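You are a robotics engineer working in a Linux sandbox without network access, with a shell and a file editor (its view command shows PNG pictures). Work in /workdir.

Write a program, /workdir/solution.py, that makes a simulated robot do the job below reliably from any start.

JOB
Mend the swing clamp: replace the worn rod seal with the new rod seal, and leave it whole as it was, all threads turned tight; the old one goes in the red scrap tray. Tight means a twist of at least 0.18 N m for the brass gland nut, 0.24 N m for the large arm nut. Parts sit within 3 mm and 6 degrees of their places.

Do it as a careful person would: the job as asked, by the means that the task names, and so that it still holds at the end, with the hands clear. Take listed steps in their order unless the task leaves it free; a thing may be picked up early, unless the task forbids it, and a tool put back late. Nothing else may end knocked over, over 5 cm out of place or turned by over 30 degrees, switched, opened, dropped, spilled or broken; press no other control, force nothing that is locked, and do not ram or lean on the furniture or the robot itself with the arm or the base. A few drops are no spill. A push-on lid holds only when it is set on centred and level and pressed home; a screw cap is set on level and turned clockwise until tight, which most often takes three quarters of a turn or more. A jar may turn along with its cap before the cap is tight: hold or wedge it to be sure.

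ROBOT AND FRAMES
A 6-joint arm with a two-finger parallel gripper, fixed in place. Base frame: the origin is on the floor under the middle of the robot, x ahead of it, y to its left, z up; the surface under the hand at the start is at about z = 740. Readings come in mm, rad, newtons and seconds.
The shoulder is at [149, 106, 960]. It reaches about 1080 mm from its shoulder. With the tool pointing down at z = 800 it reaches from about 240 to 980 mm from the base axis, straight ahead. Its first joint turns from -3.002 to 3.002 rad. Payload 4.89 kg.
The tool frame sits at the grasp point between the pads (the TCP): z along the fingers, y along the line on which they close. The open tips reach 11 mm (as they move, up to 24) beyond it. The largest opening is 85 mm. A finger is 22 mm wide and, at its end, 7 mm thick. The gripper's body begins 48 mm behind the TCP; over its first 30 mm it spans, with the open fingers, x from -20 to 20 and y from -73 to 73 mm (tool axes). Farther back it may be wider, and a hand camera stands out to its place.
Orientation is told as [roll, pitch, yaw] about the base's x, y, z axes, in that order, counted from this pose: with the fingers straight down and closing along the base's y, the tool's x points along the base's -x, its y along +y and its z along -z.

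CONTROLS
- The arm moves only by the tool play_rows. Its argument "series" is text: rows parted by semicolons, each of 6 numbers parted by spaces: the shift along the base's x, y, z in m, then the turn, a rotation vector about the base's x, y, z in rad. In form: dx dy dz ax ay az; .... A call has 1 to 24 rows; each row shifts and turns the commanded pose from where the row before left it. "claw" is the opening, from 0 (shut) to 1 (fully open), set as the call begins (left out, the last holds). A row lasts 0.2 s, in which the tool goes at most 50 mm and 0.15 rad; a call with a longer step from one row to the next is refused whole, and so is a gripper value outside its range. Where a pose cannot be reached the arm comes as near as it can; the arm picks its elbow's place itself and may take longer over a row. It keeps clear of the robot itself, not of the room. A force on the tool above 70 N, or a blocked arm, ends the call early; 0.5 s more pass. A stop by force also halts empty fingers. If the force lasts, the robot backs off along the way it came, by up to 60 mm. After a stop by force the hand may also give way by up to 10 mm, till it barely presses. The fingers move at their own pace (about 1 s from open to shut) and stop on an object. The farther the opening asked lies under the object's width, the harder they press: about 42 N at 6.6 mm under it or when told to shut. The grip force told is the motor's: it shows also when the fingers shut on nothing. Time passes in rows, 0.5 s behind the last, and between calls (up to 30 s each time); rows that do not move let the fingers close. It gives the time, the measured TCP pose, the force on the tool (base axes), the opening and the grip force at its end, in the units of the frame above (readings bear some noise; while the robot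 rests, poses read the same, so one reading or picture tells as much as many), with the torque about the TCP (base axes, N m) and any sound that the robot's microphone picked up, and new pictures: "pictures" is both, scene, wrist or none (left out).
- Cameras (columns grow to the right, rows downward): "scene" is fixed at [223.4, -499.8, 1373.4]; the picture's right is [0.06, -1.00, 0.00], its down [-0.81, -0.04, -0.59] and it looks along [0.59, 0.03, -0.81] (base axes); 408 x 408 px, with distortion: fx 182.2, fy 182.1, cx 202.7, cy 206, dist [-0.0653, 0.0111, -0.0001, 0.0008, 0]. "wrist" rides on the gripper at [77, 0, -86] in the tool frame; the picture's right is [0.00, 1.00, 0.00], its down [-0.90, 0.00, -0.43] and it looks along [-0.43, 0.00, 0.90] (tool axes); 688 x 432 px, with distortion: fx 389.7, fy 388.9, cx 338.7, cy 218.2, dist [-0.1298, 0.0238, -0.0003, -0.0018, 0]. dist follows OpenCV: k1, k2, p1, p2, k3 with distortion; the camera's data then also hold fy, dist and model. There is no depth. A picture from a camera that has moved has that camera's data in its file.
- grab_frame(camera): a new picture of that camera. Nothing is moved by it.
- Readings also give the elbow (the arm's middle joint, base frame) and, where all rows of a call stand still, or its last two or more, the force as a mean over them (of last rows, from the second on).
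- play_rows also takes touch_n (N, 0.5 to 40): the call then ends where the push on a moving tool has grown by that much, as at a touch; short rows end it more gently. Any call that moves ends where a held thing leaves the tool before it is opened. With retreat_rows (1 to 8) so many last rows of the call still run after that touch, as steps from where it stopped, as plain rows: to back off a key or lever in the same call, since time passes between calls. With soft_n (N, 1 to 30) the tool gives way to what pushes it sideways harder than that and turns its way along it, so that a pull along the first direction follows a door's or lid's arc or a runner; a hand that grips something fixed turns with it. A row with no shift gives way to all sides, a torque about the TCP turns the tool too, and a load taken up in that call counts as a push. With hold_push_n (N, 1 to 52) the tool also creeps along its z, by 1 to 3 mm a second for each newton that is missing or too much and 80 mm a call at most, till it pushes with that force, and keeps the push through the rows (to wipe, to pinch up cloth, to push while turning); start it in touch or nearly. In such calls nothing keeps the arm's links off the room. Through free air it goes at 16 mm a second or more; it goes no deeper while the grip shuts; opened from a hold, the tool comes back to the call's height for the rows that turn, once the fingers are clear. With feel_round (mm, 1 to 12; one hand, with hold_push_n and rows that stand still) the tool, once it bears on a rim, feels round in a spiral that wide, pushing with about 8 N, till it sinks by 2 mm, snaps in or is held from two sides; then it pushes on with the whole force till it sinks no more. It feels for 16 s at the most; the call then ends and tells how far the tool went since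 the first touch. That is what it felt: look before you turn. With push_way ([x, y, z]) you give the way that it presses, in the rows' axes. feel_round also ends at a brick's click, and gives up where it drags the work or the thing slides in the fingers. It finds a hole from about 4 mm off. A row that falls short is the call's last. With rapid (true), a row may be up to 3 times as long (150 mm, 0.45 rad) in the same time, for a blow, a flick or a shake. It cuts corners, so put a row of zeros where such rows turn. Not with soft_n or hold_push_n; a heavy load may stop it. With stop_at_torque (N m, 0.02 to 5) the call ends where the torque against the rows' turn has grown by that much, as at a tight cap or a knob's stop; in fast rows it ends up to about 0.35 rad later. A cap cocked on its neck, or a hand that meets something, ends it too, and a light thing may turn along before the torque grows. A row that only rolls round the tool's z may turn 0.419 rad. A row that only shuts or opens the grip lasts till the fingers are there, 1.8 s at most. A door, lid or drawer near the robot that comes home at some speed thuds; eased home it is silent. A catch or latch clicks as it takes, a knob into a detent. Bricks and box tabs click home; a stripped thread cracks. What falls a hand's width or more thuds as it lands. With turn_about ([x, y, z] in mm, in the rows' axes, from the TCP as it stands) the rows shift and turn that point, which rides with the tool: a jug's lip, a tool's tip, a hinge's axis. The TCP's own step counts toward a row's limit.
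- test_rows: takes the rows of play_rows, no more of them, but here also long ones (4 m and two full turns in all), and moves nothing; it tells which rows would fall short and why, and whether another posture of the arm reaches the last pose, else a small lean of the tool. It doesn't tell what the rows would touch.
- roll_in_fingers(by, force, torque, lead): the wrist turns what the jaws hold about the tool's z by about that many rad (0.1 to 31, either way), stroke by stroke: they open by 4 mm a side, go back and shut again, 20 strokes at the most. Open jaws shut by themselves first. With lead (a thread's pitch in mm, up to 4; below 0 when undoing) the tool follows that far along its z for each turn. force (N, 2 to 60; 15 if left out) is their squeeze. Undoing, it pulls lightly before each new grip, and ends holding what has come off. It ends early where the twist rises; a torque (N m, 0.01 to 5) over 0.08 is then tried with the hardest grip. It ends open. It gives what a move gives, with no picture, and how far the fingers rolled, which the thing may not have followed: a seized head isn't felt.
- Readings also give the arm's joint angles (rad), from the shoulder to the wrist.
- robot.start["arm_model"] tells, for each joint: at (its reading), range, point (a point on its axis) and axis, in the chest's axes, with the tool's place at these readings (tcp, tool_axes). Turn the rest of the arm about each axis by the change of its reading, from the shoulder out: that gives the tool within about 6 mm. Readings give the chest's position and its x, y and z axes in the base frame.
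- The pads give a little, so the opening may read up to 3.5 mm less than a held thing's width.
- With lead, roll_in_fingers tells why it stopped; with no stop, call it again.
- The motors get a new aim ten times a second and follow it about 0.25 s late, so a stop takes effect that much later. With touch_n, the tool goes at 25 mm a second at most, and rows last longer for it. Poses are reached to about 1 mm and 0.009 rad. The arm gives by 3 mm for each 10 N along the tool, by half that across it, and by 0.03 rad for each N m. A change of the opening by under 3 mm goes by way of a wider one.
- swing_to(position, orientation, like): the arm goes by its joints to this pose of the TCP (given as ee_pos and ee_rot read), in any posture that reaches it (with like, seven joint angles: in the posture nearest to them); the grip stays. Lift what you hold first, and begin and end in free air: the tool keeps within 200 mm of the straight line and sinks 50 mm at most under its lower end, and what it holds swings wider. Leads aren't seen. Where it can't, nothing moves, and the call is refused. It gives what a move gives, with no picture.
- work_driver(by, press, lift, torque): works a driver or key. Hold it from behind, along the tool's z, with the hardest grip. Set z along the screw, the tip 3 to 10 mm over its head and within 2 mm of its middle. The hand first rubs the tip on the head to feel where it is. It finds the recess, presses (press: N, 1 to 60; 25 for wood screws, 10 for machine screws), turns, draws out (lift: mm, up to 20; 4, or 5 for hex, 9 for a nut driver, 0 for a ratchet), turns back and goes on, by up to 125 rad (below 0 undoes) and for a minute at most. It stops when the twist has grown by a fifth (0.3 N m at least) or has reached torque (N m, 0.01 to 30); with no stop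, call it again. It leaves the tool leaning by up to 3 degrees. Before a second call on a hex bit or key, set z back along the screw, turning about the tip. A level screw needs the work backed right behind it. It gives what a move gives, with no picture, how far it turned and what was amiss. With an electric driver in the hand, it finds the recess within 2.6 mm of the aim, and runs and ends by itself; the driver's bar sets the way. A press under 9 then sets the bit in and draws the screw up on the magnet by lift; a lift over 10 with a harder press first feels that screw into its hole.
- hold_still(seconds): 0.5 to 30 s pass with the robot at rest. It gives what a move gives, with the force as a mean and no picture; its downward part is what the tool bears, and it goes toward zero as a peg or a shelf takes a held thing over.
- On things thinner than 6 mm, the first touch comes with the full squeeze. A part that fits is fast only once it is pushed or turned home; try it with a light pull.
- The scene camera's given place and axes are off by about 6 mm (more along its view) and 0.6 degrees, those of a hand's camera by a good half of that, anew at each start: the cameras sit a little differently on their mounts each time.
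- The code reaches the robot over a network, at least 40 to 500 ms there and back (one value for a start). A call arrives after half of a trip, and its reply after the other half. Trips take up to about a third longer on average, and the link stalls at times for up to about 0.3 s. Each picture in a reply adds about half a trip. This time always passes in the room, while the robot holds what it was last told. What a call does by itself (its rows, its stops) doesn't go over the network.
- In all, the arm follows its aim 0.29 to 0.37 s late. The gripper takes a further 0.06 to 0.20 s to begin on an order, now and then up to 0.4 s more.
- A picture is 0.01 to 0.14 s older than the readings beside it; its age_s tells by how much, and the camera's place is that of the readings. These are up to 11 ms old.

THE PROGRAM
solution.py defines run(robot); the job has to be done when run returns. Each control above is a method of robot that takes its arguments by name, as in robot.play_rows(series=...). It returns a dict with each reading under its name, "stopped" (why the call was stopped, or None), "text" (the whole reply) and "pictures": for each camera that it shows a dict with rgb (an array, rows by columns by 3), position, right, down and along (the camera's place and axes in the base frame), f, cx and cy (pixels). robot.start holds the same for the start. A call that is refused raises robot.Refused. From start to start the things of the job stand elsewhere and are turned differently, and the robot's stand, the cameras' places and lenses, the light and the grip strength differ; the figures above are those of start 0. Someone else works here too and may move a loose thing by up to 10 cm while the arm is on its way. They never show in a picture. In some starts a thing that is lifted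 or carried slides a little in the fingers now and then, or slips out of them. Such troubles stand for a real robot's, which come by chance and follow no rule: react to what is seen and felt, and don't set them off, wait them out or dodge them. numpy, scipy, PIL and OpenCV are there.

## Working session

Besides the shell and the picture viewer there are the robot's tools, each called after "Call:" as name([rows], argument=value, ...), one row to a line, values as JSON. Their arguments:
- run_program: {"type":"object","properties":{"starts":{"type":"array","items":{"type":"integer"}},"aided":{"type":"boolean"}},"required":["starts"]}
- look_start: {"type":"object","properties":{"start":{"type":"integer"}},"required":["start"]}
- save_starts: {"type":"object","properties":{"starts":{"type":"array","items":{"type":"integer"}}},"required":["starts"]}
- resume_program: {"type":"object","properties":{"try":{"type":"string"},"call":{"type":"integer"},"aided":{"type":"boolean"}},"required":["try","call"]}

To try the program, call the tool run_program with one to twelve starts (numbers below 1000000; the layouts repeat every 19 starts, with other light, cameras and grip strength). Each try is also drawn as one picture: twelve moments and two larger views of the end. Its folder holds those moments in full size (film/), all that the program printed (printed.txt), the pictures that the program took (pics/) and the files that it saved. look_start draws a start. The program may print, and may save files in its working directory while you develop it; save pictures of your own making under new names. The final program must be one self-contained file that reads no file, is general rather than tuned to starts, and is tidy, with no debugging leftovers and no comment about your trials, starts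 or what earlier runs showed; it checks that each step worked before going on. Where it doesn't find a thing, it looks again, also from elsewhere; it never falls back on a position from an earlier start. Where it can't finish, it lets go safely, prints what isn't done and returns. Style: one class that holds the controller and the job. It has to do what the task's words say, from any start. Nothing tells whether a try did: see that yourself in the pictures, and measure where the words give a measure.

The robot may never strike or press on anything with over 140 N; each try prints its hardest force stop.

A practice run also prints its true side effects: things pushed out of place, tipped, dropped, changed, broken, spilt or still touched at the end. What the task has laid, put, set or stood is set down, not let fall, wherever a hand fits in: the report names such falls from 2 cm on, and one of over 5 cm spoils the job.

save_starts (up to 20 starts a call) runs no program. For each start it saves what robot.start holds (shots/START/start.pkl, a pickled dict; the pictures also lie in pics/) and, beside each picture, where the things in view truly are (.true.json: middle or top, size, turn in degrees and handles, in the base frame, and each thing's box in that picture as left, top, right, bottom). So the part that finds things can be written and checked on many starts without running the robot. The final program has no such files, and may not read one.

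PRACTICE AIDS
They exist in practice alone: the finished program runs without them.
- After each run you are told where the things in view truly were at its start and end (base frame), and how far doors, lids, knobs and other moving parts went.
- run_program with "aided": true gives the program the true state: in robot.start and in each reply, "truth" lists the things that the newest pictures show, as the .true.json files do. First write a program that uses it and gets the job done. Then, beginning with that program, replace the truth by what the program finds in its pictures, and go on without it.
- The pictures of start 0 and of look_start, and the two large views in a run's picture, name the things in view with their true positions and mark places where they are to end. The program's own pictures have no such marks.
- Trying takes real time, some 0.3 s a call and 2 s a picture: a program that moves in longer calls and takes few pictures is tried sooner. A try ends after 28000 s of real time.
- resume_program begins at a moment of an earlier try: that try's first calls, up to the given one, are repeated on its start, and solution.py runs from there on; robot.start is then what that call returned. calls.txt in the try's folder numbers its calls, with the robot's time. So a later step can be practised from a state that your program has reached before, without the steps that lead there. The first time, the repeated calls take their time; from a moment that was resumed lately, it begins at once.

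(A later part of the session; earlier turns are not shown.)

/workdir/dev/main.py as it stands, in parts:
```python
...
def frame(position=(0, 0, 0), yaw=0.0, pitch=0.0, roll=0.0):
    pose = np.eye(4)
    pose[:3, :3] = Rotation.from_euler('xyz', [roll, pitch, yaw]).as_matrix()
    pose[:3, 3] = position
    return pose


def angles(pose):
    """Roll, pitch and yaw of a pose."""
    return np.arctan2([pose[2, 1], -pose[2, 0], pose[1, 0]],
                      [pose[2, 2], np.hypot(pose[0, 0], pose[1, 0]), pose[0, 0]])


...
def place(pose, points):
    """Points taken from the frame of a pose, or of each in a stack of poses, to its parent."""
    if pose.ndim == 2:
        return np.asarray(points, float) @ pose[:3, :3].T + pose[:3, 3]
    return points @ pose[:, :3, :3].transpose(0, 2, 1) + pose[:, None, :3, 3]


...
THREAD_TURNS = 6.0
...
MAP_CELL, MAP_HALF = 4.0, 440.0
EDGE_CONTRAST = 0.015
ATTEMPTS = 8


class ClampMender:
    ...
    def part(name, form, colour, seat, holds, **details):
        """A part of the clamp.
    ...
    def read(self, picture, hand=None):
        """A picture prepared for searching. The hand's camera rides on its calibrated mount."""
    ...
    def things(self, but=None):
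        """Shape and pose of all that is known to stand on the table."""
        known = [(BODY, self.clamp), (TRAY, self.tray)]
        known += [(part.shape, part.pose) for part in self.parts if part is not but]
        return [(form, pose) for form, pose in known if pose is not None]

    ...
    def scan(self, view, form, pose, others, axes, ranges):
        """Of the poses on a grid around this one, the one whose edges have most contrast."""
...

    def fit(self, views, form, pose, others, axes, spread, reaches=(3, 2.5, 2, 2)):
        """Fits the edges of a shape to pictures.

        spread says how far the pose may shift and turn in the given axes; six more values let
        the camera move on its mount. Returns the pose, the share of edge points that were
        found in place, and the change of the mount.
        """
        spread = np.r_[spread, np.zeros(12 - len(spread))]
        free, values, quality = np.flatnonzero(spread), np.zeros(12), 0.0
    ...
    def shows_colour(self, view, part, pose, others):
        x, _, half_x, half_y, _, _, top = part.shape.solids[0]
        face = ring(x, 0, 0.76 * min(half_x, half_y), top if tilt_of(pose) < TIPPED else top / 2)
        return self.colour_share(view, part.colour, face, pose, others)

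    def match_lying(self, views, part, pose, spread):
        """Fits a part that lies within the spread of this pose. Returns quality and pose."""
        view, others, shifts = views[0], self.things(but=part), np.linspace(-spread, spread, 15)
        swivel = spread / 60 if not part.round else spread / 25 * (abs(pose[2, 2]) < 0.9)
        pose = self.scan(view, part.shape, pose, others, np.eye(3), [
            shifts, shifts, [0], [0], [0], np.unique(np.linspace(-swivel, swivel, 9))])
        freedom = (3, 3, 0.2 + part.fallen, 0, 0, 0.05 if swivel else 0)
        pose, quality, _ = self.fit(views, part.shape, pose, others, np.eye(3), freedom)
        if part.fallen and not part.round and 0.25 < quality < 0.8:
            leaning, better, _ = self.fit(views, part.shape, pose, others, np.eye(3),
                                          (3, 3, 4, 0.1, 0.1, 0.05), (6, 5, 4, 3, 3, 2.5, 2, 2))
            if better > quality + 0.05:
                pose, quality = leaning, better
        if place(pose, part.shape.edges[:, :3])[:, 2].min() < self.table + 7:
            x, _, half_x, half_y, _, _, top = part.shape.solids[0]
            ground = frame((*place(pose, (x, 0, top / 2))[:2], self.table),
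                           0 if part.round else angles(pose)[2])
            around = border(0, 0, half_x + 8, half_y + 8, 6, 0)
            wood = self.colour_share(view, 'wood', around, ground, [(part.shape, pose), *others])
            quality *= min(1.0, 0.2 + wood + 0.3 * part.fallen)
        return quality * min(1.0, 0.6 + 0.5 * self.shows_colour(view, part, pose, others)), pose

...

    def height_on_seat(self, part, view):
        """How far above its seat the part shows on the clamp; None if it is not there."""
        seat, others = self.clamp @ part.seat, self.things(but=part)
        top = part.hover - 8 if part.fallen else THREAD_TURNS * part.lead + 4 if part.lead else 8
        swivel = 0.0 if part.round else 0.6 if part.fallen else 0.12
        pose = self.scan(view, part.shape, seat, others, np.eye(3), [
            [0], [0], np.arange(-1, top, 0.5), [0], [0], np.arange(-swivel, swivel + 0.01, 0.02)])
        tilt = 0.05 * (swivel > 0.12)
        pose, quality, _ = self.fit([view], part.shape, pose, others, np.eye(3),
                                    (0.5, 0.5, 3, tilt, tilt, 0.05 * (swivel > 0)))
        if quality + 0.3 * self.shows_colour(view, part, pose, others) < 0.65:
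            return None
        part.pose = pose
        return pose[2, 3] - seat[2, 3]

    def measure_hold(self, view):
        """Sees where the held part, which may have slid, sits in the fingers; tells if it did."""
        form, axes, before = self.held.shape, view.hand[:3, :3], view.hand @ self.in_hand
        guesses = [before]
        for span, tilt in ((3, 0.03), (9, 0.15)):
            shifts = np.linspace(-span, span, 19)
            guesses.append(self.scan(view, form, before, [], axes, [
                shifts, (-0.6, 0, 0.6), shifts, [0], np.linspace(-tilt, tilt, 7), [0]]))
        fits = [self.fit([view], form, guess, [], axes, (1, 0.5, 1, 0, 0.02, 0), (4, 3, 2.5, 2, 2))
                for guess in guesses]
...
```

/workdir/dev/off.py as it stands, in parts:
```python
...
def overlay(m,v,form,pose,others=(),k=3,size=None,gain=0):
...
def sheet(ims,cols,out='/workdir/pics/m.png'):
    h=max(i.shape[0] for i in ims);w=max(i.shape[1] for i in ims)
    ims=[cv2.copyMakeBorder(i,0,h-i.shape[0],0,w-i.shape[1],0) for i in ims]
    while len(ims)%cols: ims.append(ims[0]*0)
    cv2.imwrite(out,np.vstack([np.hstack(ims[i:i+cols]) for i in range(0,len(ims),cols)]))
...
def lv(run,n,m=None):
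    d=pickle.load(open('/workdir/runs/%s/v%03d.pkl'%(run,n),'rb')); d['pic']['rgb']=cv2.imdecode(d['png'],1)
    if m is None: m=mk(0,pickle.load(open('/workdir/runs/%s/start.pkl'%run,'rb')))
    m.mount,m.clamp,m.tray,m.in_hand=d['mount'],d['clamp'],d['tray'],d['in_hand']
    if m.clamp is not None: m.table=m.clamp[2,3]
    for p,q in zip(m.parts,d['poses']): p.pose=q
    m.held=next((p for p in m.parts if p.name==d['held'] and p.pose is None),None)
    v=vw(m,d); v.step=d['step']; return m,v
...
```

```bash
cd /workdir; sed -n 920,1339p dev/main.py
```

```text
    def makeshift_holds(cls, part, pose):
        """Holds that serve to turn a part up or to take it to a roomier place, best first."""
        middle, long, wide, high = box_of(part.shape)
        if part.round:
            middle = middle @ frame(pitch=-tilt_of(pose))
            back = frame((0, 0, cls.fingertip(2 * wide) - 2))
            lean = -PITCH_RANGE[0]
            return [middle @ frame(yaw=yaw, pitch=pitch) @ back for yaw, pitch in (
                (np.pi, -lean), (0, lean), (np.pi, 0), (0, 0), (np.pi, lean), (0, -lean))]
        roll, pitch, _ = angles(pose @ middle)
        quarters = round(roll / QUARTER) if abs(pitch) < 1 else 0
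        if quarters % 2:
            wide, high = high, wide
        grips = [(along, 0, tips) for tips in (3, 11.5) for along in (0, 0.35, -0.35, 0.7, -0.7)]
        if tilt_of(pose) > TIPPED:
            grips[:0] = [(lean / 3, lean, 3 + 11 * abs(np.sin(lean))) for lean in PITCH_RANGE[::-1]]
        holds = [middle @ frame(roll=-quarters * QUARTER) @ frame(yaw=yaw)
                 @ frame((along * long, 0, max(tips - high, high - 20)), pitch=lean)
                 @ frame((0, 0, cls.fingertip(2 * wide)))
                 for along, lean, tips in grips for yaw in (0, np.pi)]
        return [hold for hold in holds if tilt_of(pose @ hold) < STEEPEST]

    def holds_for(self, part, pose):
        """The holds for a loose part that lies like this, best first."""
        holds = self.makeshift_holds(part, pose)
        return [self.seat_hold(part), *holds] if tilt_of(pose) < TIPPED else holds

    def choose_grip(self, part):
        """The pose that a loose part is taken to have, and the hold for picking it up."""
        yaws = np.arange(part.symmetry if abs(part.pose[2, 2]) > 0.9 else 1) * TURN / part.symmetry
        options = [(part.pose @ frame(yaw=yaw), hold)
                   for hold in self.holds_for(part, part.pose) for yaw in yaws]
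        hands = np.array([pose @ hold for pose, hold in options])
        _, overhang = self.clearance(hands, part)
        gap = np.min([self.clearance(raised(hands, z), part)[0] for z in range(0, 140, 10)], axis=0)
        cost = 0.03 * overhang - np.minimum(gap, 15) - 4 * np.minimum(gap, 5)
        cost += [abs(angles(hand)[2]) for hand in hands]
        cost += 15 * np.sqrt(np.arange(len(options)) // len(yaws))
        for hand in self.blocked:
            cost += 50 * (norm(((hands - hand) @ self.mount)[:, :3, 3], axis=1) < 30)
        for index in np.argsort(cost):
            if gap[index] > 0 and self.can_reach(raised(hands[index], 45)):
                return options[index]
        raise RuntimeError(f'there is no room to grip the {part.name}')

    def grasp(self, part):
        """Grips a part that has just been seen, after a close look, and lifts it."""
        pose, hold = self.choose_grip(part)
        self.blocked.append(pose @ hold)
        self.travel(raised(pose @ hold, 45), opening=part.opening + 6, wary=part.fallen)
        quality, pose = self.match_lying([self.look()], part, pose, 4)
        if quality < 0.45:
            raise RuntimeError(f'the {part.name} is no longer where it was seen')
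        part.pose, hand = pose, pose @ hold
        self.travel(raised(hand, 25), wary=part.fallen)
        if self.feel_to(hand) > 3.5:
            raise RuntimeError(f'the fingers met something above the {part.name}')
        thickness = part.shape.solids[0][6]
        self.grip(part, (thickness - 3.5, thickness + 2.5) if abs(hold[2, 1]) > 0.5 else None)
        self.blocked.clear()
        self.take(part)
        self.lift(15)

    def pick_up(self, part):
        """Finds a loose part and lifts it, with new grips until it is held as its seat asks."""
        for _ in range(5):
            self.locate(part)
            self.grasp(part)
            error = difference(inv(self.in_hand), self.seat_hold(part))
            if norm(error[:3]) < 8 and norm(error[3:]) < 0.3:
                part.fallen = False
                return
            self.park()
        raise RuntimeError(f'the {part.name} cannot be brought upright')

    def ways_to_set_down(self, part):
        """How the held part can rest on the table, each with the hold for taking it up again.

        It is turned up as far as its hold allows. A flat part that lay the wrong way up is
        stood on its end, to be taken from another side.
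        """
        if part.round:
            lean = np.arctan2(self.in_hand[0, 2], self.in_hand[2, 2])
            pitch = np.clip(-lean, *PITCH_RANGE)
            rest = frame(pitch=pitch) @ self.in_hand
            rest[:3, 3] = stance(part.shape, pitch + lean)[:3, 3]
            yaws = (-QUARTER, QUARTER) if pitch > 0.2 else (-QUARTER, 0, QUARTER)
            return [(frame(yaw=yaw) @ rest, inv(self.in_hand)) for yaw in yaws]
        faces = [frame((-part.shape.solids[0][0], 0, 0)) @ part.rest, *faces_of(part.shape)]
        face = next(face for face in faces if tilt_of(face @ inv(self.in_hand)) < STEEPEST)
        rests = [frame(yaw=yaw - angles(face @ inv(self.in_hand))[2]) @ face
                 for yaw in (-QUARTER, QUARTER)]
        return [(rest, next(hold for hold in self.holds_for(part, rest)
                            if self.can_turn_to(rest @ hold))) for rest in rests]

    def choose_place(self, part):
        """A pose for the held part on bare table, away from its edge, with room for the hand."""
        ways, ticks = self.ways_to_set_down(part), np.arange(-300, 301, 12)
        poses = np.array([frame(self.clamp[:3, 3] + (x, y, 0)) @ rest
                          for x, y in product(ticks, ticks) for rest, _ in ways])
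        x, _, half_x, half_y, _, _, top = part.shape.solids[0]
        outline = np.vstack([border(x, 0, half_x, half_y, 0, top / 2, 12)[:, :3], [x, 0, top / 2]])
        points = place(poses, outline)
        margin = np.minimum(self.depth_in(self.free, points),
                            self.distance_to_things(points, part)).min(axis=1)
        inland = self.depth_in(self.table_top(), points).min(axis=1)
        hands = poses @ inv(self.in_hand)
        later = poses @ np.array([hold for _, hold in ways] * len(ticks) ** 2)
        gaps, overhangs = zip(self.clearance(hands, part), self.clearance(later, part))
        gap, offsets = np.minimum(*gaps), poses[:, :3, 3] - self.clamp[:3, 3]
        cost = (0.3 * norm(offsets, axis=1) + 0.4 * offsets @ self.outward(self.clamp)
                + 0.15 * np.maximum(*overhangs) - 4 * np.minimum(margin, 40)
                - 4 * np.minimum(gap, 28) - 20 * hands[:, 1, 1]
                - 2 * np.minimum(inland, 165 if part.round else 140))
        stretch, reach = norm(self.from_shoulder(hands), axis=1), np.inf
        for index in np.argsort(cost):
            if margin[index] > 20 and gap[index] > 10 and stretch[index] < reach:
                if all(self.can_reach(raised(hand[index], 120)) for hand in (hands, later)):
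                    return poses[index]
                reach = stretch[index] - 10
        raise RuntimeError(f'there is no free place for the {part.name}')

    def set_down(self, pose):
        """Lowers the held part until it stands at this pose, and lets go of it."""
        hand = pose @ inv(self.in_hand)
        self.travel(raised(hand, 35), wary=self.held.fallen)
        if self.feel_to(raised(hand, -12), 3.0, 3.0) > 24:
            raise RuntimeError(f'something is in the way of the {self.held.name}')
        self.release()
        self.lift(30)

    def park(self):
        """Sets the held part down on the table, after a look that the place is still free."""
        pose = self.choose_place(self.held)
        for _ in range(3):
            hand = pose @ inv(self.in_hand)
            self.travel(self.overhead(hand)[0])
            self.measure_hold(self.look())
            seen, pose = pose, self.choose_place(self.held)
            if norm(pose[:3, 3] - seen[:3, 3]) < 40:
                break
        self.set_down(pose)

    def slide_home(self, part):
        """Lowers the held part over the rod until it sits, feeling round where it catches."""
        seat = self.clamp @ part.seat
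        hand = seat @ inv(self.in_hand)
        self.travel(raised(hand, part.hover - 4))
        for _ in range(4):
            self.feel_to(raised(self.aim, hand[2, 3] - 4 - self.aim[2, 3]))
            if self.hand[2, 3] - hand[2, 3] < 3:
                askew = difference(hand, self.hand)[5]
                self.move(swung(self.aim, seat[:3, 3], (0, 0, askew)), rest=2)
                return
            self.follow([self.aim] * 3, hold_push_n=5, feel_round=3, push_way=[0, 0, -1])
        raise RuntimeError(f'the {part.name} does not go down to its seat')

    # ------------------------------------------------------------------------ threads

    def stroke_start(self, nut, hold, height, way):
        """The hand pose at which a stroke begins; way is 1 for undoing and -1 for doing up."""
        return raised(self.clamp @ nut.seat @ frame(yaw=-way * nut.stroke / 2) @ hold, height)

    def swing_back(self, nut, start):
        """Opens the fingers around a nut and turns the hand to the start of the next stroke."""
        back = frame(start[:3, 3], angles(self.aim)[2])
        self.follow([back] * 4 + between(back, start, 1, 0.395), opening=nut.opening)

    def turn_nut(self, nut, poses, **options):
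        """Closes the fingers on a nut and makes a stroke. Tells whether it ran to its end."""
        ran = self.follow([self.aim] * 4 + poses, opening=0, **options)
        if not nut.width[0] <= self.width <= nut.width[1]:
            raise RuntimeError(f'the fingers lost the {nut.name}')
        return ran

    def unscrew(self, nut, hold, height):
        """Undoes a nut stroke by stroke, until a light pull draws it off."""
        axis = (self.clamp @ nut.seat)[:3, 3]
        self.grip(nut)
        for _ in range(int(2 * THREAD_TURNS * TURN / nut.stroke)):
            height = min(height + nut.lead * nut.stroke / TURN, THREAD_TURNS * nut.lead - 1)
            nearly_off = height > THREAD_TURNS * nut.lead - 2.5
            turn = self.spin(axis, nut.stroke, nut.lead, 0.395)
            tug = [raised(turn[-1], 4)] * (4 if nearly_off else 0)
            self.turn_nut(nut, turn + tug)
            if nearly_off and self.pull < 3.5 and self.move(raised(self.aim, 8), 2, touch_n=6):
                nut.pose = self.hand @ frame((0, 0, -hold[2, 3]), -angles(hold)[2])
                return
            self.swing_back(nut, self.stroke_start(nut, hold, height, 1))
        raise RuntimeError(f'the {nut.name} does not come off')

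    def start_thread(self, nut):
        """Sets the held nut on its thread and turns it until it withstands a pull."""
        seat = self.clamp @ nut.seat
        axis, entry = seat[:3, 3], THREAD_TURNS * nut.lead
        yaw = angles(self.aim @ self.in_hand)[2]
        hand = frame(axis + (0, 0, entry), yaw) @ inv(self.in_hand)
        self.travel(raised(hand, 9))
        for attempt in range(3):
            if self.feel_to(raised(hand, -5), 2.5, 1.5) < 1:
                raise RuntimeError(f'the {nut.name} missed its thread')
            if attempt:
                self.follow([self.aim] * 3, hold_push_n=4, feel_round=3, push_way=[0, 0, -1])
            turn = [raised(pose, -2.5) for pose in self.spin(axis, -QUARTER, nut.lead)]
            self.follow([raised(self.aim, -2.5)] * 3 + turn, stop_at_torque=0.15)
            down = self.hand[2, 3]
            self.follow([raised(self.aim, 7)] * 4)
            if self.pull > 4 and self.hand[2, 3] - down < 2:
                self.follow([raised(self.aim, -4.5)] * 2)
                return entry - nut.lead / 4
            self.move(raised(self.aim, 4))
            self.move(raised(hand, 9), rest=2)
        raise RuntimeError(f'the {nut.name} does not take its thread')

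    def screw_down(self, nut, hold, height):
        """Runs a nut down its thread, stroke by stroke, and tightens it. Returns the twist."""
        axis, twist, margin = (self.clamp @ nut.seat)[:3, 3], 0.0, 1.35
        for _ in range(int(2 * THREAD_TURNS * TURN / nut.stroke)):
            self.swing_back(nut, self.stroke_start(nut, hold, height, -1))
            height = max(0.0, height - nut.lead * nut.stroke / TURN)
            turn = self.spin(axis, -nut.stroke, nut.lead, 0.395 if height > 0.9 else 0.13)
            if twist > SNUG:
                self.grip(nut)
                margin = max(1.05, margin - 0.1)
            elif self.turn_nut(nut, turn, stop_at_torque=SNUG):
                continue
            twist = self.tighten(nut, axis, angles(turn[-1])[2])
            if twist > margin * nut.twist:
                self.follow([self.aim], opening=nut.opening)
                return twist
        raise RuntimeError(f'the {nut.name} does not come tight')

    def tighten(self, nut, axis, last_yaw):
        """Turns on in small steps until the twist is well over what is asked, and returns it.

        It ends sooner at the end of the stroke, or where the jaws ride up the nut's corners.
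        """
        twist, narrowest = 0.0, self.width
        while (angles(self.aim)[2] > last_yaw and twist < 1.45 * nut.twist
               and self.width < narrowest + 1.0):
            self.follow(self.spin(axis, -0.04) * 2)
            readings = [self.state['moment'][2]]
            while len(readings) < 5 and np.mean(readings) > nut.twist:
                self.follow([self.aim])
                readings.append(self.state['moment'][2])
            twist, narrowest = max(twist, np.mean(readings)), min(narrowest, self.width)
        return twist

    # ------------------------------------------------------------------------ the job

    def inspect_seat(self, part, hand):
        """Hovers over the seat of a part that may be on it. Returns how high it sits, or None."""
        if part.pose is None or norm((part.pose - self.clamp @ part.seat)[:2, 3]) > 40:
            return None
        self.travel(raised(hand, part.hover), opening=part.opening)
        return self.height_on_seat(part, self.look())

    def sits(self, part):
        """Whether a part that has just been seen on the clamp is down on its seat, and square."""
        error = difference(part.pose, self.clamp @ part.seat)
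        return error[2] < 2.5 and abs(error[5]) < 0.08

    def take_off(self, part):
        """Takes a part off the clamp. Returns False if it is not on the clamp."""
        hold = self.seat_hold(part)
        hand = self.stroke_start(part, hold, 0, 1) if part.lead else self.clamp @ part.seat @ hold
        height = self.inspect_seat(part, hand)
        if height is None:
            return False
        height = max(0.0, height)
        askew = part.fallen and not part.round
        if askew:
            self.travel(raised(part.pose @ hold, part.hover - height))
        if self.feel_to(part.pose @ hold if askew else raised(hand, height)) > 2.5:
            raise RuntimeError(f'the fingers met something above the {part.name}')
        if part.lead:
            self.unscrew(part, hold, height)
        else:
            self.grip(part)
        self.take(part)
        self.lift(hand[2, 3] + part.hover - self.aim[2, 3])
        return True

    def remove(self, part):
        if not self.take_off(part):
            self.pick_up(part)
        self.park()

    def look_in_tray(self):
        """Finds the tray again and tells whether the worn seal lies in it."""
        for _ in range(2):
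            centre = self.tray[:3, 3]
            view = self.look_at(centre, 300, angles(self.tray)[2])
            if not self.spot_tray(view, centre, 150):
                if not any(self.spot_tray(wide, centre, 400) for wide in self.survey()):
                    break
            elif norm(self.tray[:3, 3] - centre) < 30:
                floor = list(product(np.arange(-40, 41, 2), np.arange(-54, 55, 2), [12]))
                pixels = self.project(view, place(self.tray, floor))
                taken = self.sample(view.clear - view.colours['red'], pixels)
                return taken.sum() * 4 > 350
        raise RuntimeError('the scrap tray was not found')

    def scrap(self, seal):
        if not self.take_off(seal):
            if self.look_in_tray():
                return
            self.pick_up(seal)
        for _ in range(3):
            centre = self.tray[:3, 3]
            poses = [self.tray @ frame((0, 0, TRAY_FLOOR), yaw - angles(inv(self.in_hand))[2])
                     for yaw in (-QUARTER, QUARTER)]
            hands = [pose @ inv(self.in_hand) for pose in poses]
            order = np.argsort([hand[:3, 2] @ self.outward(hand) for hand in hands])
            best = next((index for index in order if self.can_reach(hands[index])), None)
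            if best is None:
                raise RuntimeError('the scrap tray is out of reach')
            self.travel(self.within_reach(frame(centre + (0, 0, TRANSIT + 20),
                                                angles(hands[best])[2])))
            if not self.spot_tray(self.look(), centre, 150):
                raise RuntimeError('the scrap tray is no longer where it was seen')
            if norm(self.tray[:3, 3] - centre) < 10:
                break
        self.set_down(poses[best])
        if not self.look_in_tray():
            raise RuntimeError(f'the {seal.name} is not in the tray')

    def install(self, part):
        """Puts a part on the clamp, tightens it if it is a nut, and checks that it sits."""
        hold = self.seat_hold(part)
        seat = self.clamp @ part.seat
        hand = self.stroke_start(part, hold, 0, -1) if part.lead else seat @ hold
        height = self.inspect_seat(part, hand)
        if height is None or not self.sits(part):
            if not self.take_off(part):
                self.pick_up(part)
            self.travel(raised(hand, part.hover))
            if not self.measure_hold(self.look()):
                raise RuntimeError(f'the {part.name} sits badly in the fingers')
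            if part.lead:
                height = self.start_thread(part)
            else:
                self.slide_home(part)
            self.release()
        elif part.lead:
            self.feel_to(hand)
        if part.lead:
            twist = self.screw_down(part, hold, max(0.0, height))
            print(f'The {part.name} is tightened to {twist:.2f} N m.')
        self.lift(hand[2, 3] + part.hover - self.aim[2, 3])
        if self.height_on_seat(part, self.look()) is None or not self.sits(part):
            raise RuntimeError(f'the {part.name} does not sit in its place')

    def recover(self):
        """Gets the hand free and empty after a setback."""
        self.aim = self.hand
        if not self.held and self.state['grasp_force'] > 5:
            self.follow([self.aim], opening=self.width + 12)
        top = self.overhead(self.aim)
        if top and not self.move(top[0], 5, touch_n=15):
            raise RuntimeError('the hand cannot be drawn up')
        if self.held:
            self.park()

    def persist(self, step, *arguments):
        """Does a step, and after a setback does it again from what is then to be seen."""
        for attempt in range(ATTEMPTS):
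            try:
                if attempt:
                    self.recover()
                return step(*arguments)
            except self.setbacks as setback:
                print(f'Setback: {setback}.')
        raise RuntimeError(f'{ATTEMPTS} attempts failed')

    def find_loose_things(self):
        seal = tray = False
        for count, view in enumerate(self.survey(), 1):
            tray = tray or self.spot_tray(view, self.clamp[:3, 3], 420)
            seal = seal or self.spot([view], self.new_seal, self.clamp[:3, 3], 420)
            if count >= 3 and tray and seal:
                return
        raise RuntimeError('the new rod seal or the scrap tray was not found')

    def stand_clear(self):
        """Sets down what is still held and takes the hand up and away from the work."""
        try:
            self.recover()
        except self.setbacks:
            if self.held:
                self.feel_to(raised(self.aim, self.table - self.aim[2, 3]), 3.0)
                self.release()
                self.lift(30)
        if self.clamp is not None:
            back = self.clamp[:3, 3] - 150 * self.outward(self.clamp) + (0, 0, TRANSIT + 100)
            self.travel(self.within_reach(frame(back)), opening=85)

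    def mend(self):
        steps = [('find the clamp', self.find_clamp),
                 ('find the new rod seal and the scrap tray', self.find_loose_things)]
        steps += [(f'take off the {part.name}', self.remove, part) for part in self.stack[::-1]]
        steps += [('put the worn rod seal in the scrap tray', self.scrap, self.worn_seal)]
        steps += [(f'fit the {part.name}', self.install, part)
                  for part in (self.new_seal, *self.stack)]
        steps += [('see that the worn rod seal is still in the tray', self.scrap, self.worn_seal)]
        try:
            while steps:
                self.persist(*steps[0][1:])
                steps.pop(0)
            print('The clamp is mended.')
        except RuntimeError as reason:
            print(f'Stopped, as {reason}. Not done: {"; ".join(step[0] for step in steps)}.')
        try:
            self.stand_clear()
        except self.setbacks as reason:
            print(f'The hand is not clear of the work: {reason}.')


def run(robot):
    ClampMender(robot).mend()
```

```bash
cd /workdir; cat dev/wrap.py; echo ------; cat dev/wrap_flip.py; ls runs | tail -30
```

```text
# ======================= development wrapper =======================
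import pickle, traceback, time, warnings
warnings.filterwarnings('ignore',message='Gimbal')
np.set_printoptions(precision=2,suppress=True,linewidth=200)
class Logged(ClampMender):
    n=0; step=''; calls=0
    def log(s,*a):
        with open('log.txt','a') as f: print('%6.0f'%s.state['time_s'],*a,file=f)
    def follow(s,poses,opening=None,**o):
        try: r=super().follow(poses,opening,**o)
        finally:
            st=s.state; s.calls+=1
            with open('moves.txt','a') as f: print('%6.0f'%st['time_s'],len(poses),opening,{k:v for k,v in o.items()},'aim',s.aim[:3,3],angles(s.aim),'err',difference(s.hand,s.aim)*[1,1,1,1e3,1e3,1e3],'F',st.get('mean force',st['wrist_force']),'M',st['moment'],'w',st['grip_width'],'g',st['grasp_force'],(st['stopped'] or '')[:60],st.get('sound',''),file=f)
            if st.get('sound'): s.log('SOUND',st['sound'])
            if 'feel_round' in o: s.log('feel',st.get('the tool went since the first touch'),st['stopped'])
        return r
    def look(s):
        v=super().look(); pic=s.state['pictures']['wrist']; s.n+=1; v.n=s.n; v.rgb=pic['rgb']; v.truth=s.state.get('truth')
        d={'pic':{k:x for k,x in pic.items() if k!='rgb'},'png':cv2.imencode('.png',pic['rgb'])[1],'ee_pos':s.state['ee_pos'],'ee_rot':s.state['ee_rot'],'w':s.width,'truth':v.truth,'mount':s.mount,'clamp':s.clamp,'tray':s.tray,'held':s.held and s.held.name,'in_hand':s.in_hand,'poses':[p.pose for p in s.parts],'step':s.step}
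        pickle.dump(d,open('v%03d.pkl'%s.n,'wb')); return v
    def fit(s,views,form,*a,**k):
        r=super().fit(views,form,*a,**k); v=views[-1]
        name=next((n for n in ('SEAL','PLATE','ARM','GLAND_NUT','ARM_NUT') if globals()[n] is form),'whole'); e=''
        if v.truth and name!='whole':
            c=place(r[0],{'SEAL':(0,0,9),'PLATE':(0,0,9),'ARM':(-35,0,4.5),'GLAND_NUT':(0,0,9),'ARM_NUT':(0,0,10)}[name])
            t=min([t for t in v.truth if 'centre' in t],key=lambda t:norm(c-t['centre']),default=None)
            if t: e='%s err %s yaw %s tilt %s'%(t['name'][:9],c-t['centre'],t['yaw'],t['tilt'])
        who=[f.name for f in traceback.extract_stack()[:-1] if f.name[0]!='<'][-1]
        s.log('  fit v%d'%v.n,who,name,'q%.2f'%r[1],r[0][:3,3],np.degrees(angles(r[0])),e)
        with open('fits.pkl','ab') as f: pickle.dump((v.n,who,name,r[0],r[1]),f)
        return r
    def colour_share(s,view,colour,*a):
        r=super().colour_share(view,colour,*a); s.log('      share',colour,'%.2f'%r); return r
    def measure_hold(s,v):
        a=s.in_hand; r=super().measure_hold(v); s.log('  slid',s.held.name,r,difference(s.in_hand,a)*[1,1,1,57.3,57.3,57.3]); return r
    def persist(s,step,*a):
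        s.step=step.__name__+' '+(a[0].name if a else ''); s.log('STEP',s.step,'calls',s.calls); return super().persist(step,*a)
    def recover(s):
        s.log('RECOVER'); return super().recover()
def run(robot):
    m=Logged(robot); pickle.dump({k:v for k,v in robot.start.items()},open('start.pkl','wb'))
    import builtins; p=builtins.print
    def pr(*a,**k):
        if 'file' not in k: m.log('PRINT',*a)
        p(*a,**k)
    globals()['print']=pr
    m.mend()
------


class Flipper(Logged):
    """Lays a flat part on its back or side on purpose, to test that it is turned up again."""
    def spot(s,views,part,*a):
        r=super().spot(views,part,*a); s.log('  SPOT v%d'%views[0].n,part.name,r,None if not r else ((part.pose@box_of(part.shape)[0])[:3,3],part.pose[:3,2]),[(t['centre'],t['yaw'],t['tilt']) for t in views[0].truth or [] if t['name']==part.name]); return r
    def choose_grip(s,part):
        r=super().choose_grip(part); h=r[0]@r[1]; s.log('  GRIP',part.name,h[:3,3],angles(h)); return r
    def choose_place(s,part):
        r=super().choose_place(part); h=r@inv(s.in_hand); s.log('  PLACE',part.name,r[:3,3],r[:3,2],'hand',angles(h)); return r
    def regain(s,part):
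        try: s.persist(s.pick_up,part); return True
        except RuntimeError as e:
            s.log('FAILED',e); return False
    def forced(s,part,quarters,faces):
        middle,long,wide,high=box_of(part.shape)
        if quarters%2: wide,high=high,wide
        holds=[middle@frame(roll=-quarters*QUARTER)@frame(yaw=yaw)@frame((lean/3*long,0,max(3+11*abs(np.sin(lean))-high,high-20)),pitch=lean)@frame((0,0,s.fingertip(2*wide))) for lean in PITCH_RANGE[::-1] for yaw in (0,np.pi)]
        s.holds_for=lambda p,pose:[h for h in holds if tilt_of(pose@h)<STEEPEST]
        part.fallen=True; s.locate(part)
        try: s.grasp(part)
        finally: del s.holds_for
        face=next(f for f in faces if tilt_of(f@inv(s.in_hand))<STEEPEST)
        keep=part.rest; part.rest=frame((part.shape.solids[0][0],0,0))@face
        try: s.park()
        finally: part.rest=keep
    def lay(s,part,quarters):
        s.log('LAY',part.name,quarters); faces=faces_of(part.shape)
        s.park(); s.forced(part,0,faces[:2]); s.forced(part,quarters,faces[2:])
        part.pose=frame(part.pose[:3,3]+(10,10,150),1.0)
        s.log('LAID'); return s.regain(part)
    def askew(s,part,turn):
        """part is held over its seat: lays it on the rod turned"""
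        s.log('ASKEW',part.name,turn)
        hand=s.clamp@part.seat@frame(yaw=turn)@inv(s.in_hand)
        s.travel(raised(hand,part.hover-4)); s.feel_to(raised(hand,10),3.0); s.release(); s.lift(20)
        part.pose=raised(s.clamp@part.seat,50); part.fallen=True
        s.persist(s.remove,part); s.log('REMOVED')
    def against(s,part,pose):
        s.log('AGAINST',part.name)
        hold=s.makeshift_holds(part,part.pose)[16:18]
        s.holds_for=lambda p,pose:hold
        part.fallen=False; s.locate(part)
        try: s.grasp(part)
        finally: del s.holds_for
        options=[pose,pose@frame(yaw=np.pi)]
        pose=options[np.argmax(s.clearance([p@inv(s.in_hand) for p in options],part)[0])]
        s.set_down(pose); s.log('LAID'); return s.regain(part)
    def mend(s):
        s.persist(s.find_clamp); s.persist(s.find_loose_things)
        s.persist(s.remove,s.arm_nut); s.take_off(s.arm); part=s.arm
        if s.clamp[1,3]<-250:
            s.park()
            for nut in s.gland_nuts[::-1]: s.persist(s.remove,nut)
            s.take_off(s.plate); part=s.plate
        try:
            s.askew(part,0.15 if s.clamp[0,3]>800 else -0.4)
            if part is s.plate: s.against(part,s.clamp@frame((-123,28,0)))
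            else: s.regain(part)
        except RuntimeError as e:
            s.log('test failed',e); s.recover(); s.regain(part)
        for q in (2,1 if s.clamp[0,3]>800 else -1):
            try:
                if not s.lay(part,q): break
            except RuntimeError as e:
                s.log('LAY failed',e); s.recover()
                if not s.regain(part): break
        s.stand_clear()
ATTEMPTS=3
Logged=Flipper
031_start11
031_start17
031_start3
031_start4
032_start11
032_start17
032_start3
032_start4
033_start10
033_start14
033_start20
033_start8
034_start101
034_start102
034_start103
034_start104
034_start105
034_start106
034_start107
034_start108
034_start109
034_start110
034_start111
034_start112
035_start11
035_start17
036_start10
036_start14
036_start3
036_start8
```

```bash
cd /workdir; cat dev/off.py; grep -v share runs/036_start8/log.txt | sed -n '/ASKEW/,$p' | head -20; grep -v share runs/036_start3/log.txt | sed -n '/ASKEW/,$p' | head -8;  grep -v share runs/036_start14/log.txt | sed -n '/ASKEW/,$p' | head -8; grep -v share runs/036_start10/log.txt | sed -n '/ASKEW/,$p' | head -8
```

```text
import sys,pickle,time; sys.path.insert(0,'/workdir/dev')
from main import *
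class Fake:
    Refused=KeyError
    def __init__(s,start): s.start=start
def ld(n): return pickle.load(open('/workdir/runs/'+n+'.pkl','rb'))
def mk(s,start=None):
    return ClampMender(Fake(start or pickle.load(open(f'/workdir/shots/{s}/start.pkl','rb'))))
def vw(m,n):
    d=ld(n) if isinstance(n,str) else n; m.state=dict(m.state,ee_pos=d['ee_pos'],ee_rot=d['ee_rot'],grip_width=d['w'])
    hand=m.given_camera(d['pic'])@inv(m.nominal_mount); hand[:3,3]=d['ee_pos']; v=m.read(d['pic'],hand); v.rgb=d['pic']['rgb']; v.truth=d.get('truth'); return v
def overlay(m,v,form,pose,others=(),k=3,size=None,gain=0):
    pts,px,nr=m.visible_edges(v,form,pose,list(others))
    im=(255*(v.rgb[:,:,::-1]/255.)**.7).astype(np.uint8); im[v.clear<.5]=(im[v.clear<.5]*[1.0,.6,.6]+[50,0,0]).clip(0,255)
    c=m.project(v,place(pose,form.edges[:,:3])); lo,hi=c.min(0),c.max(0); mid=(lo+hi)/2; h=(hi-lo).max()/2+14
    if size: k=size/(2*h)
    n=int(round(2*h*k)); M=np.array([[k,0,n/2-k*mid[0]],[0,k,n/2-k*mid[1]]]); im=cv2.warpAffine(im,M,(n,n),flags=cv2.INTER_CUBIC)
    if len(px):
        o,w=m.nearest_edges(v,px,nr,2)
        for q,oo,ww in zip(px,o,w): cv2.circle(im,tuple(np.round((M[:,:2]@q+M[:,2])*8).astype(int)),8,(255,255,0) if abs(oo)<.8 and ww>EDGE_CONTRAST else (0,0,255),-1,cv2.LINE_AA,3)
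    return im
def sheet(ims,cols,out='/workdir/pics/m.png'):
    h=max(i.shape[0] for i in ims);w=max(i.shape[1] for i in ims)
    ims=[cv2.copyMakeBorder(i,0,h-i.shape[0],0,w-i.shape[1],0) for i in ims]
    while len(ims)%cols: ims.append(ims[0]*0)
    cv2.imwrite(out,np.vstack([np.hstack(ims[i:i+cols]) for i in range(0,len(ims),cols)]))
def whole(m):
    solids, edges, drums = list(BODY.solids), [BODY.edges], list(BODY.drums)
    for part in m.stack:
        x, y, z = part.seat[:3, 3]; offset = np.array([x, y, 0, 0, 0, z, z])
        solids += [solid + offset for solid in part.shape.solids]; drums += [solid + offset for solid in part.shape.drums]; edges.append(part.shape.edges + [x, y, z, 0, 0, 0])
    return shape(solids, edges, drums)
np.set_printoptions(precision=2,suppress=True,linewidth=200)
def lv(run,n,m=None):
    d=pickle.load(open('/workdir/runs/%s/v%03d.pkl'%(run,n),'rb')); d['pic']['rgb']=cv2.imdecode(d['png'],1)
    if m is None: m=mk(0,pickle.load(open('/workdir/runs/%s/start.pkl'%run,'rb')))
    m.mount,m.clamp,m.tray,m.in_hand=d['mount'],d['clamp'],d['tray'],d['in_hand']
    if m.clamp is not None: m.table=m.clamp[2,3]
    for p,q in zip(m.parts,d['poses']): p.pose=q
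    m.held=next((p for p in m.parts if p.name==d['held'] and p.pose is None),None)
    v=vw(m,d); v.step=d['step']; return m,v
def fits(run):
    f=open('/workdir/runs/%s/fits.pkl'%run,'rb'); out=[]
    while True:
        try: out.append(pickle.load(f))
        except EOFError: return out
def label(im,t): cv2.putText(im,t,(3,12),0,0.42,(0,255,255),1,cv2.LINE_AA); return im
   195 ASKEW clamp arm -0.4
   204 STEP remove clamp arm calls 72
   210   fit v14 height_on_seat ARM q0.50 [ 689.71 -219.94  881.13] [ -0.4   -0.53 -16.71] clamp arm err [-4.84 -1.83 12.31] yaw -109.0 tilt 29
   213   fit v15 match_lying ARM q0.14 [ 623.7  -182.01  740.8 ] [  0.     5.96 146.79] gland pla err [-37.56  19.18 -66.09] yaw -90.0 tilt 0
   213   fit v15 match_lying ARM q0.23 [ 692.12 -215.18  740.81] [  0.     5.96 -23.28] gland pla err [-29.43  18.39 -66.08] yaw -90.0 tilt 0
   213   fit v15 match_lying ARM q0.00 [ 627.63 -167.44  755.52] [180.    -0.   156.68] gland pla err [-30.22  38.71 -63.98] yaw -90.0 tilt 0
   213   fit v15 match_lying ARM q0.24 [ 691.49 -202.69  755.57] [180.    -0.   -32.94] gland pla err [-27.88  36.34 -63.93] yaw -90.0 tilt 0
   213   fit v15 match_lying ARM q0.14 [ 623.58 -182.58  746.8 ] [  0.     5.96 143.37] gland pla err [-38.86  16.92 -60.09] yaw -90.0 tilt 0
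   213   fit v15 match_lying ARM q0.30 [ 692.67 -213.24  746.84] [  0.     5.96 -21.99] gland pla err [-29.18  19.62 -60.05] yaw -90.0 tilt 0
   213   fit v15 match_lying ARM q0.60 [ 695.09 -210.38  747.26] [  3.39   2.18 -19.02] gland pla err [-27.9   20.71 -61.92] yaw -90.0 tilt 0
   213   fit v15 match_lying ARM q0.00 [ 627.54 -168.04  761.52] [180.    -0.   156.68] gland pla err [-30.32  38.1  -57.98] yaw -90.0 tilt 0
   213   fit v15 match_lying ARM q0.24 [ 691.17 -204.12  761.58] [180.    -0.   -32.96] gland pla err [-28.2   34.92 -57.92] yaw -90.0 tilt 0
   213   fit v15 match_lying ARM q0.27 [ 623.5  -186.07  755.75] [  0.     5.96 158.7 ] gland pla err [-34.5   21.46 -51.14] yaw -90.0 tilt 0
   213   fit v15 match_lying ARM q0.36 [ 623.57 -186.1   755.74] [ -4.23   6.28 160.69] gland pla err [-34.16  22.24 -50.97] yaw -90.0 tilt 0
   213   fit v15 match_lying ARM q0.30 [ 692.08 -215.77  755.82] [  0.     5.96 -23.05] gland pla err [-29.52  17.68 -51.07] yaw -90.0 tilt 0
   213   fit v15 match_lying ARM q0.60 [ 694.87 -211.76  756.42] [  3.34   2.03 -19.67] gland pla err [-28.01  19.71 -52.85] yaw -90.0 tilt 0
   213   fit v15 match_lying ARM q0.29 [ 622.37 -184.25  770.49] [180.    -0.   158.03] gland pla err [-35.17  22.65 -49.01] yaw -90.0 tilt 0
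   213   fit v15 match_lying ARM q0.41 [ 621.64 -186.45  770.15] [175.9    0.54 161.09] gland pla err [-35.11  22.5  -49.01] yaw -90.0 tilt 0
   213   fit v15 match_lying ARM q0.22 [ 687.73 -210.18  770.56] [180.    -0.   -36.66] gland pla err [-30.35  30.72 -48.94] yaw -90.0 tilt 0
   213   fit v15 match_lying ARM q0.00 [ 624.36 -176.07  754.52] [ 90.    -0.   151.67] gland pla err [-32.7   31.28 -60.48] yaw -90.0 tilt 0
   172 ASKEW clamp arm 0.15
   180 STEP remove clamp arm calls 64
   182   fit v14 height_on_seat ARM q0.71 [ 839.98 -169.75  878.65] [-3.64 -4.62  7.93] clamp arm err [-0.97 -0.33  1.3 ] yaw -82.0 tilt 11
   191   PLACE clamp arm [ 839.94 -303.19  741.4 ] [-0.    0.1   0.99] hand [-0.    0.11  1.57]
   197   fit v15 measure_hold ARM q0.68 [ 838.67 -303.39  915.9 ] [ 0.28  2.92 90.02] clamp arm err [-0.29 -1.11  2.17] yaw 0.0 tilt 0
   197   fit v15 measure_hold ARM q0.74 [ 838.6  -304.04  916.75] [ 0.28  2.48 90.02] clamp arm err [-0.36 -1.81  2.76] yaw 0.0 tilt 0
   197   fit v15 measure_hold ARM q0.92 [ 838.68 -302.93  916.1 ] [ 0.28  0.41 90.01] clamp arm err [-0.29 -0.89  0.85] yaw 0.0 tilt 0
   197   slid clamp arm True [ 0.42  0.01  2.19  0.   -5.22  0.  ]
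   674 ASKEW gland plate -0.4
   687 STEP remove gland plate calls 220
   694   fit v21 height_on_seat PLATE q0.78 [ 739.36 -369.79  834.09] [ -0.5    0.13 -28.69] gland pla err [-0.58  0.27  0.09] yaw -118.0 tilt 1
   710   PLACE gland plate [ 572.01 -322.17  739.66] [0. 0. 1.] hand [-0.   -0.   -1.57]
   720   fit v22 measure_hold PLATE q0.83 [ 571.48 -322.32  918.15] [0.69 0.01 0.03] gland pla err [-0.52 -0.43  0.15] yaw -90.0 tilt 1
   720   fit v22 measure_hold PLATE q0.82 [ 571.47 -322.23  918.18] [0.81 0.01 0.03] gland pla err [-0.53 -0.36  0.18] yaw -90.0 tilt 1
   720   fit v22 measure_hold PLATE q0.78 [ 571.48 -322.82  917.8 ] [0.41 0.01 0.03] gland pla err [-0.52 -0.88 -0.2 ] yaw -90.0 tilt 1
   720   slid gland plate True [ 0.23 -0.26 -0.32 -0.    0.85 -0.  ]
   587 ASKEW gland plate 0.15
   596 STEP remove gland plate calls 206
   599   fit v20 height_on_seat PLATE q0.89 [ 840.33 -320.16  833.74] [-0.03  0.92  8.47] gland pla err [ 0.47 -0.13 -0.26] yaw -81.0 tilt 0
   611   PLACE gland plate [ 660.01 -176.28  739.63] [0. 0. 1.] hand [ 0.    0.01 -1.57]
   619   fit v21 measure_hold PLATE q0.95 [ 659.93 -176.68  918.67] [0.38 0.17 0.12] gland pla err [-0.05  0.26 -0.33] yaw -90.0 tilt 1
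   619   fit v21 measure_hold PLATE q0.95 [ 659.92 -176.44  918.81] [0.55 0.17 0.12] gland pla err [-0.05  0.48 -0.19] yaw -90.0 tilt 1
   619   fit v21 measure_hold PLATE q0.95 [ 659.93 -176.68  918.67] [0.38 0.17 0.12] gland pla err [-0.05  0.26 -0.33] yaw -90.0 tilt 1
   619   slid gland plate True [-0.08  0.04  0.23  0.    0.26  0.  ]
```

```bash
cd /workdir/dev; cp main.py main_v8.py; cat > t_pitch.py <<'EOF'
from off import *
def hos(self, part, view):
    seat, others = self.clamp @ part.seat, self.things(but=part)
    top = part.hover - 8 if part.fallen else THREAD_TURNS * part.lead + 4 if part.lead else 8
    loose = part.fallen and not part.round
    swivel = 0.0 if part.round else 0.6 if part.fallen else 0.12
    out=[]
    for sag in (0,0.15,0.3,0.45) if loose else (0,):
        pose = self.scan(view, part.shape, seat @ frame(pitch=-sag), others, np.eye(3), [
            [0], [0], np.arange(-1, top, 0.5), [0], [0], np.arange(-swivel, swivel + 0.01, 0.02)])
        pose, quality, _ = self.fit([view], part.shape, pose, others, np.eye(3),
                                (0.5+3*sag, 0.5+3*sag, 3, 0.08*loose, 0.08*loose, 0.05 * (swivel > 0)),(6,5,4,3,2.5,2,2))
        c=self.shows_colour(view, part, pose, others)
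        print(sag,'%.2f %.2f'%(quality,c),pose[:3,3],np.degrees(angles(pose)),place(pose,(-35,0,4.5)))
        out.append(overlay(self,view,part.shape,pose,others,size=300))
    return out
ims=[]
for run,n,name in (('036_start8',14,'arm'),('036_start3',14,'arm'),('036_start14',21,'plate')):
    m,v=lv(run,n); part=getattr(m,name); part.fallen=True
    print(run,[(t['centre'],t['yaw'],t['tilt']) for t in v.truth or [] if t['name']==part.name])
    t=time.time(); ims+=hos(m,part,v); print(time.time()-t)
sheet(ims,4)
EOF
python3 t_pitch.py
```

```text
036_start8 [([661.0, -208.0, 873.0], -109.0, 29)]
0 0.44 0.32 [ 689.8  -219.79  882.18] [  1.06  -0.82 -17.02] [ 656.25 -209.61  886.18]
0.15 0.73 0.39 [ 690.52 -218.81  883.65] [  4.78 -20.3  -18.65] [ 657.82 -208.17  875.72]
0.3 0.82 0.40 [ 690.63 -218.88  884.51] [  5.25 -22.63 -19.01] [ 658.32 -208.18  875.18]
0.45 0.76 0.46 [ 690.26 -218.91  885.9 ] [  6.15 -25.14 -19.63] [ 658.47 -208.08  875.08]
0.40517139434814453
036_start3 [([806.0, -174.0, 879.0], -82.0, 11)]
0 0.87 1.00 [ 839.8  -169.92  880.34] [-5.52 -7.62  8.44] [ 804.84 -174.67  880.13]
0.15 0.87 1.00 [ 839.49 -168.52  880.57] [-0.03 -7.67  8.48] [ 804.59 -173.72  880.36]
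0.3 0.88 1.00 [ 839.49 -168.45  880.75] [ 0.08 -8.04  8.54] [ 804.59 -173.7   880.31]
0.45 0.89 1.00 [ 839.43 -168.41  881.09] [ 0.09 -8.64  8.6 ] [ 804.54 -173.69  880.28]
0.36850476264953613
036_start14 [([740.0, -370.0, 843.0], -118.0, 1)]
0 0.79 1.00 [ 739.36 -369.79  834.07] [ -0.51   0.13 -28.69] [ 708.69 -352.96  838.65]
0.15 0.80 1.00 [ 739.24 -369.39  834.62] [ -0.29   0.63 -28.64] [ 708.58 -352.61  839.5 ]
0.3 0.60 1.00 [ 742.06 -370.84  835.77] [ -0.89  -9.08 -28.59] [ 711.12 -353.9   834.69]
0.45 0.49 1.00 [ 740.67 -373.65  840.03] [ -1.1  -24.33 -28.42] [ 711.04 -357.51  829.71]
0.7643659114837646
```

View /workdir/pics/m.png

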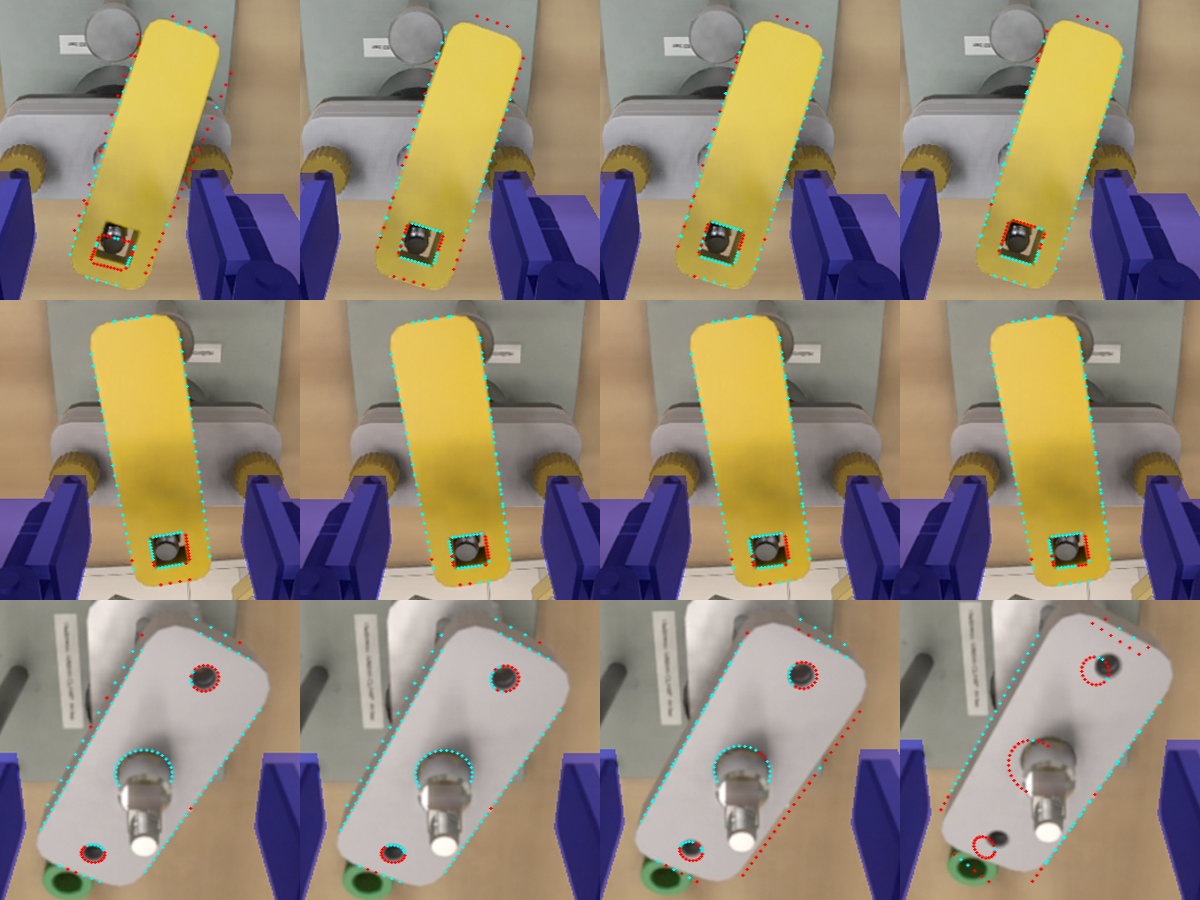

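```bash
cd /workdir/dev; python3 - <<'EOF'
s=open('main.py').read()
old=s[s.index('    def height_on_seat('):s.index('    def measure_hold(')]
new='''    def height_on_seat(self, part, view):
        """How far above its seat the part shows on the clamp; None if it is not there.

        A flat part that has fallen may hang askew on the rod.
        """
        seat, others = self.clamp @ part.seat, self.things(but=part)
        top = part.hover - 8 if part.fallen else THREAD_TURNS * part.lead + 4 if part.lead else 8
        swivel = 0.0 if part.round else 0.6 if part.fallen else 0.12
        grid = [[0], [0], np.arange(-1, top, 0.5), [0], [0],
                np.arange(-swivel, swivel + 0.01, 0.02)]
        if part.fallen and not part.round:
            sags, freedom, reaches = (0, 0.3), (1, 1, 3, 0.08, 0.08, 0.05), WIDE_REACHES
        else:
            sags, freedom, reaches = (0,), (0.5, 0.5, 3, 0, 0, 0.05 * (swivel > 0)), NARROW_REACHES
        guesses = [self.scan(view, part.shape, seat @ frame(pitch=-sag), others, np.eye(3), grid)
                   for sag in sags]
        pose, quality, _ = max((self.fit([view], part.shape, guess, others, np.eye(3), freedom,
                                         reaches) for guess in guesses), key=lambda fit: fit[1])
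        if quality + 0.3 * self.shows_colour(view, part, pose, others) < 0.65:
            return None
        part.pose = pose
        return pose[2, 3] - seat[2, 3]

'''
s=s.replace(old,new)
s=s.replace("reaches=(3, 2.5, 2, 2)):","reaches=NARROW_REACHES):")
s=s.replace("(3, 3, 4, 0.1, 0.1, 0.05), (6, 5, 4, 3, 3, 2.5, 2, 2))","(3, 3, 4, 0.1, 0.1, 0.05), WIDE_REACHES)")
s=s.replace("EDGE_CONTRAST = 0.015\n","EDGE_CONTRAST = 0.015\nNARROW_REACHES = (3, 2.5, 2, 2)     # how many pixels away edges are sought, round by round\nWIDE_REACHES = (6, 5, 4, 3, *NARROW_REACHES)\n")
open('main.py','w').write(s)
EOF
awk 'length>100' main.py; python3 - <<'EOF'
import sys; sys.path.insert(0,'/workdir/dev')
from off import *
for run,n,name in (('036_start8',14,'arm'),('036_start3',14,'arm'),('036_start14',21,'plate'),('036_start10',20,'plate')):
    m,v=lv(run,n); part=getattr(m,name); part.fallen=True
    print(m.height_on_seat(part,v),np.degrees(angles(part.pose)))
EOF
cd /workdir; cat dev/main.py dev/wrap.py > solution.py
```

```text
18.152500288369197 [  5.03 -22.59 -19.  ]
13.614045427395922 [-0.   -7.97  8.51]
29.01596683626292 [ -0.28   0.56 -28.64]
28.238024380097386 [0.04 0.51 8.46]
```

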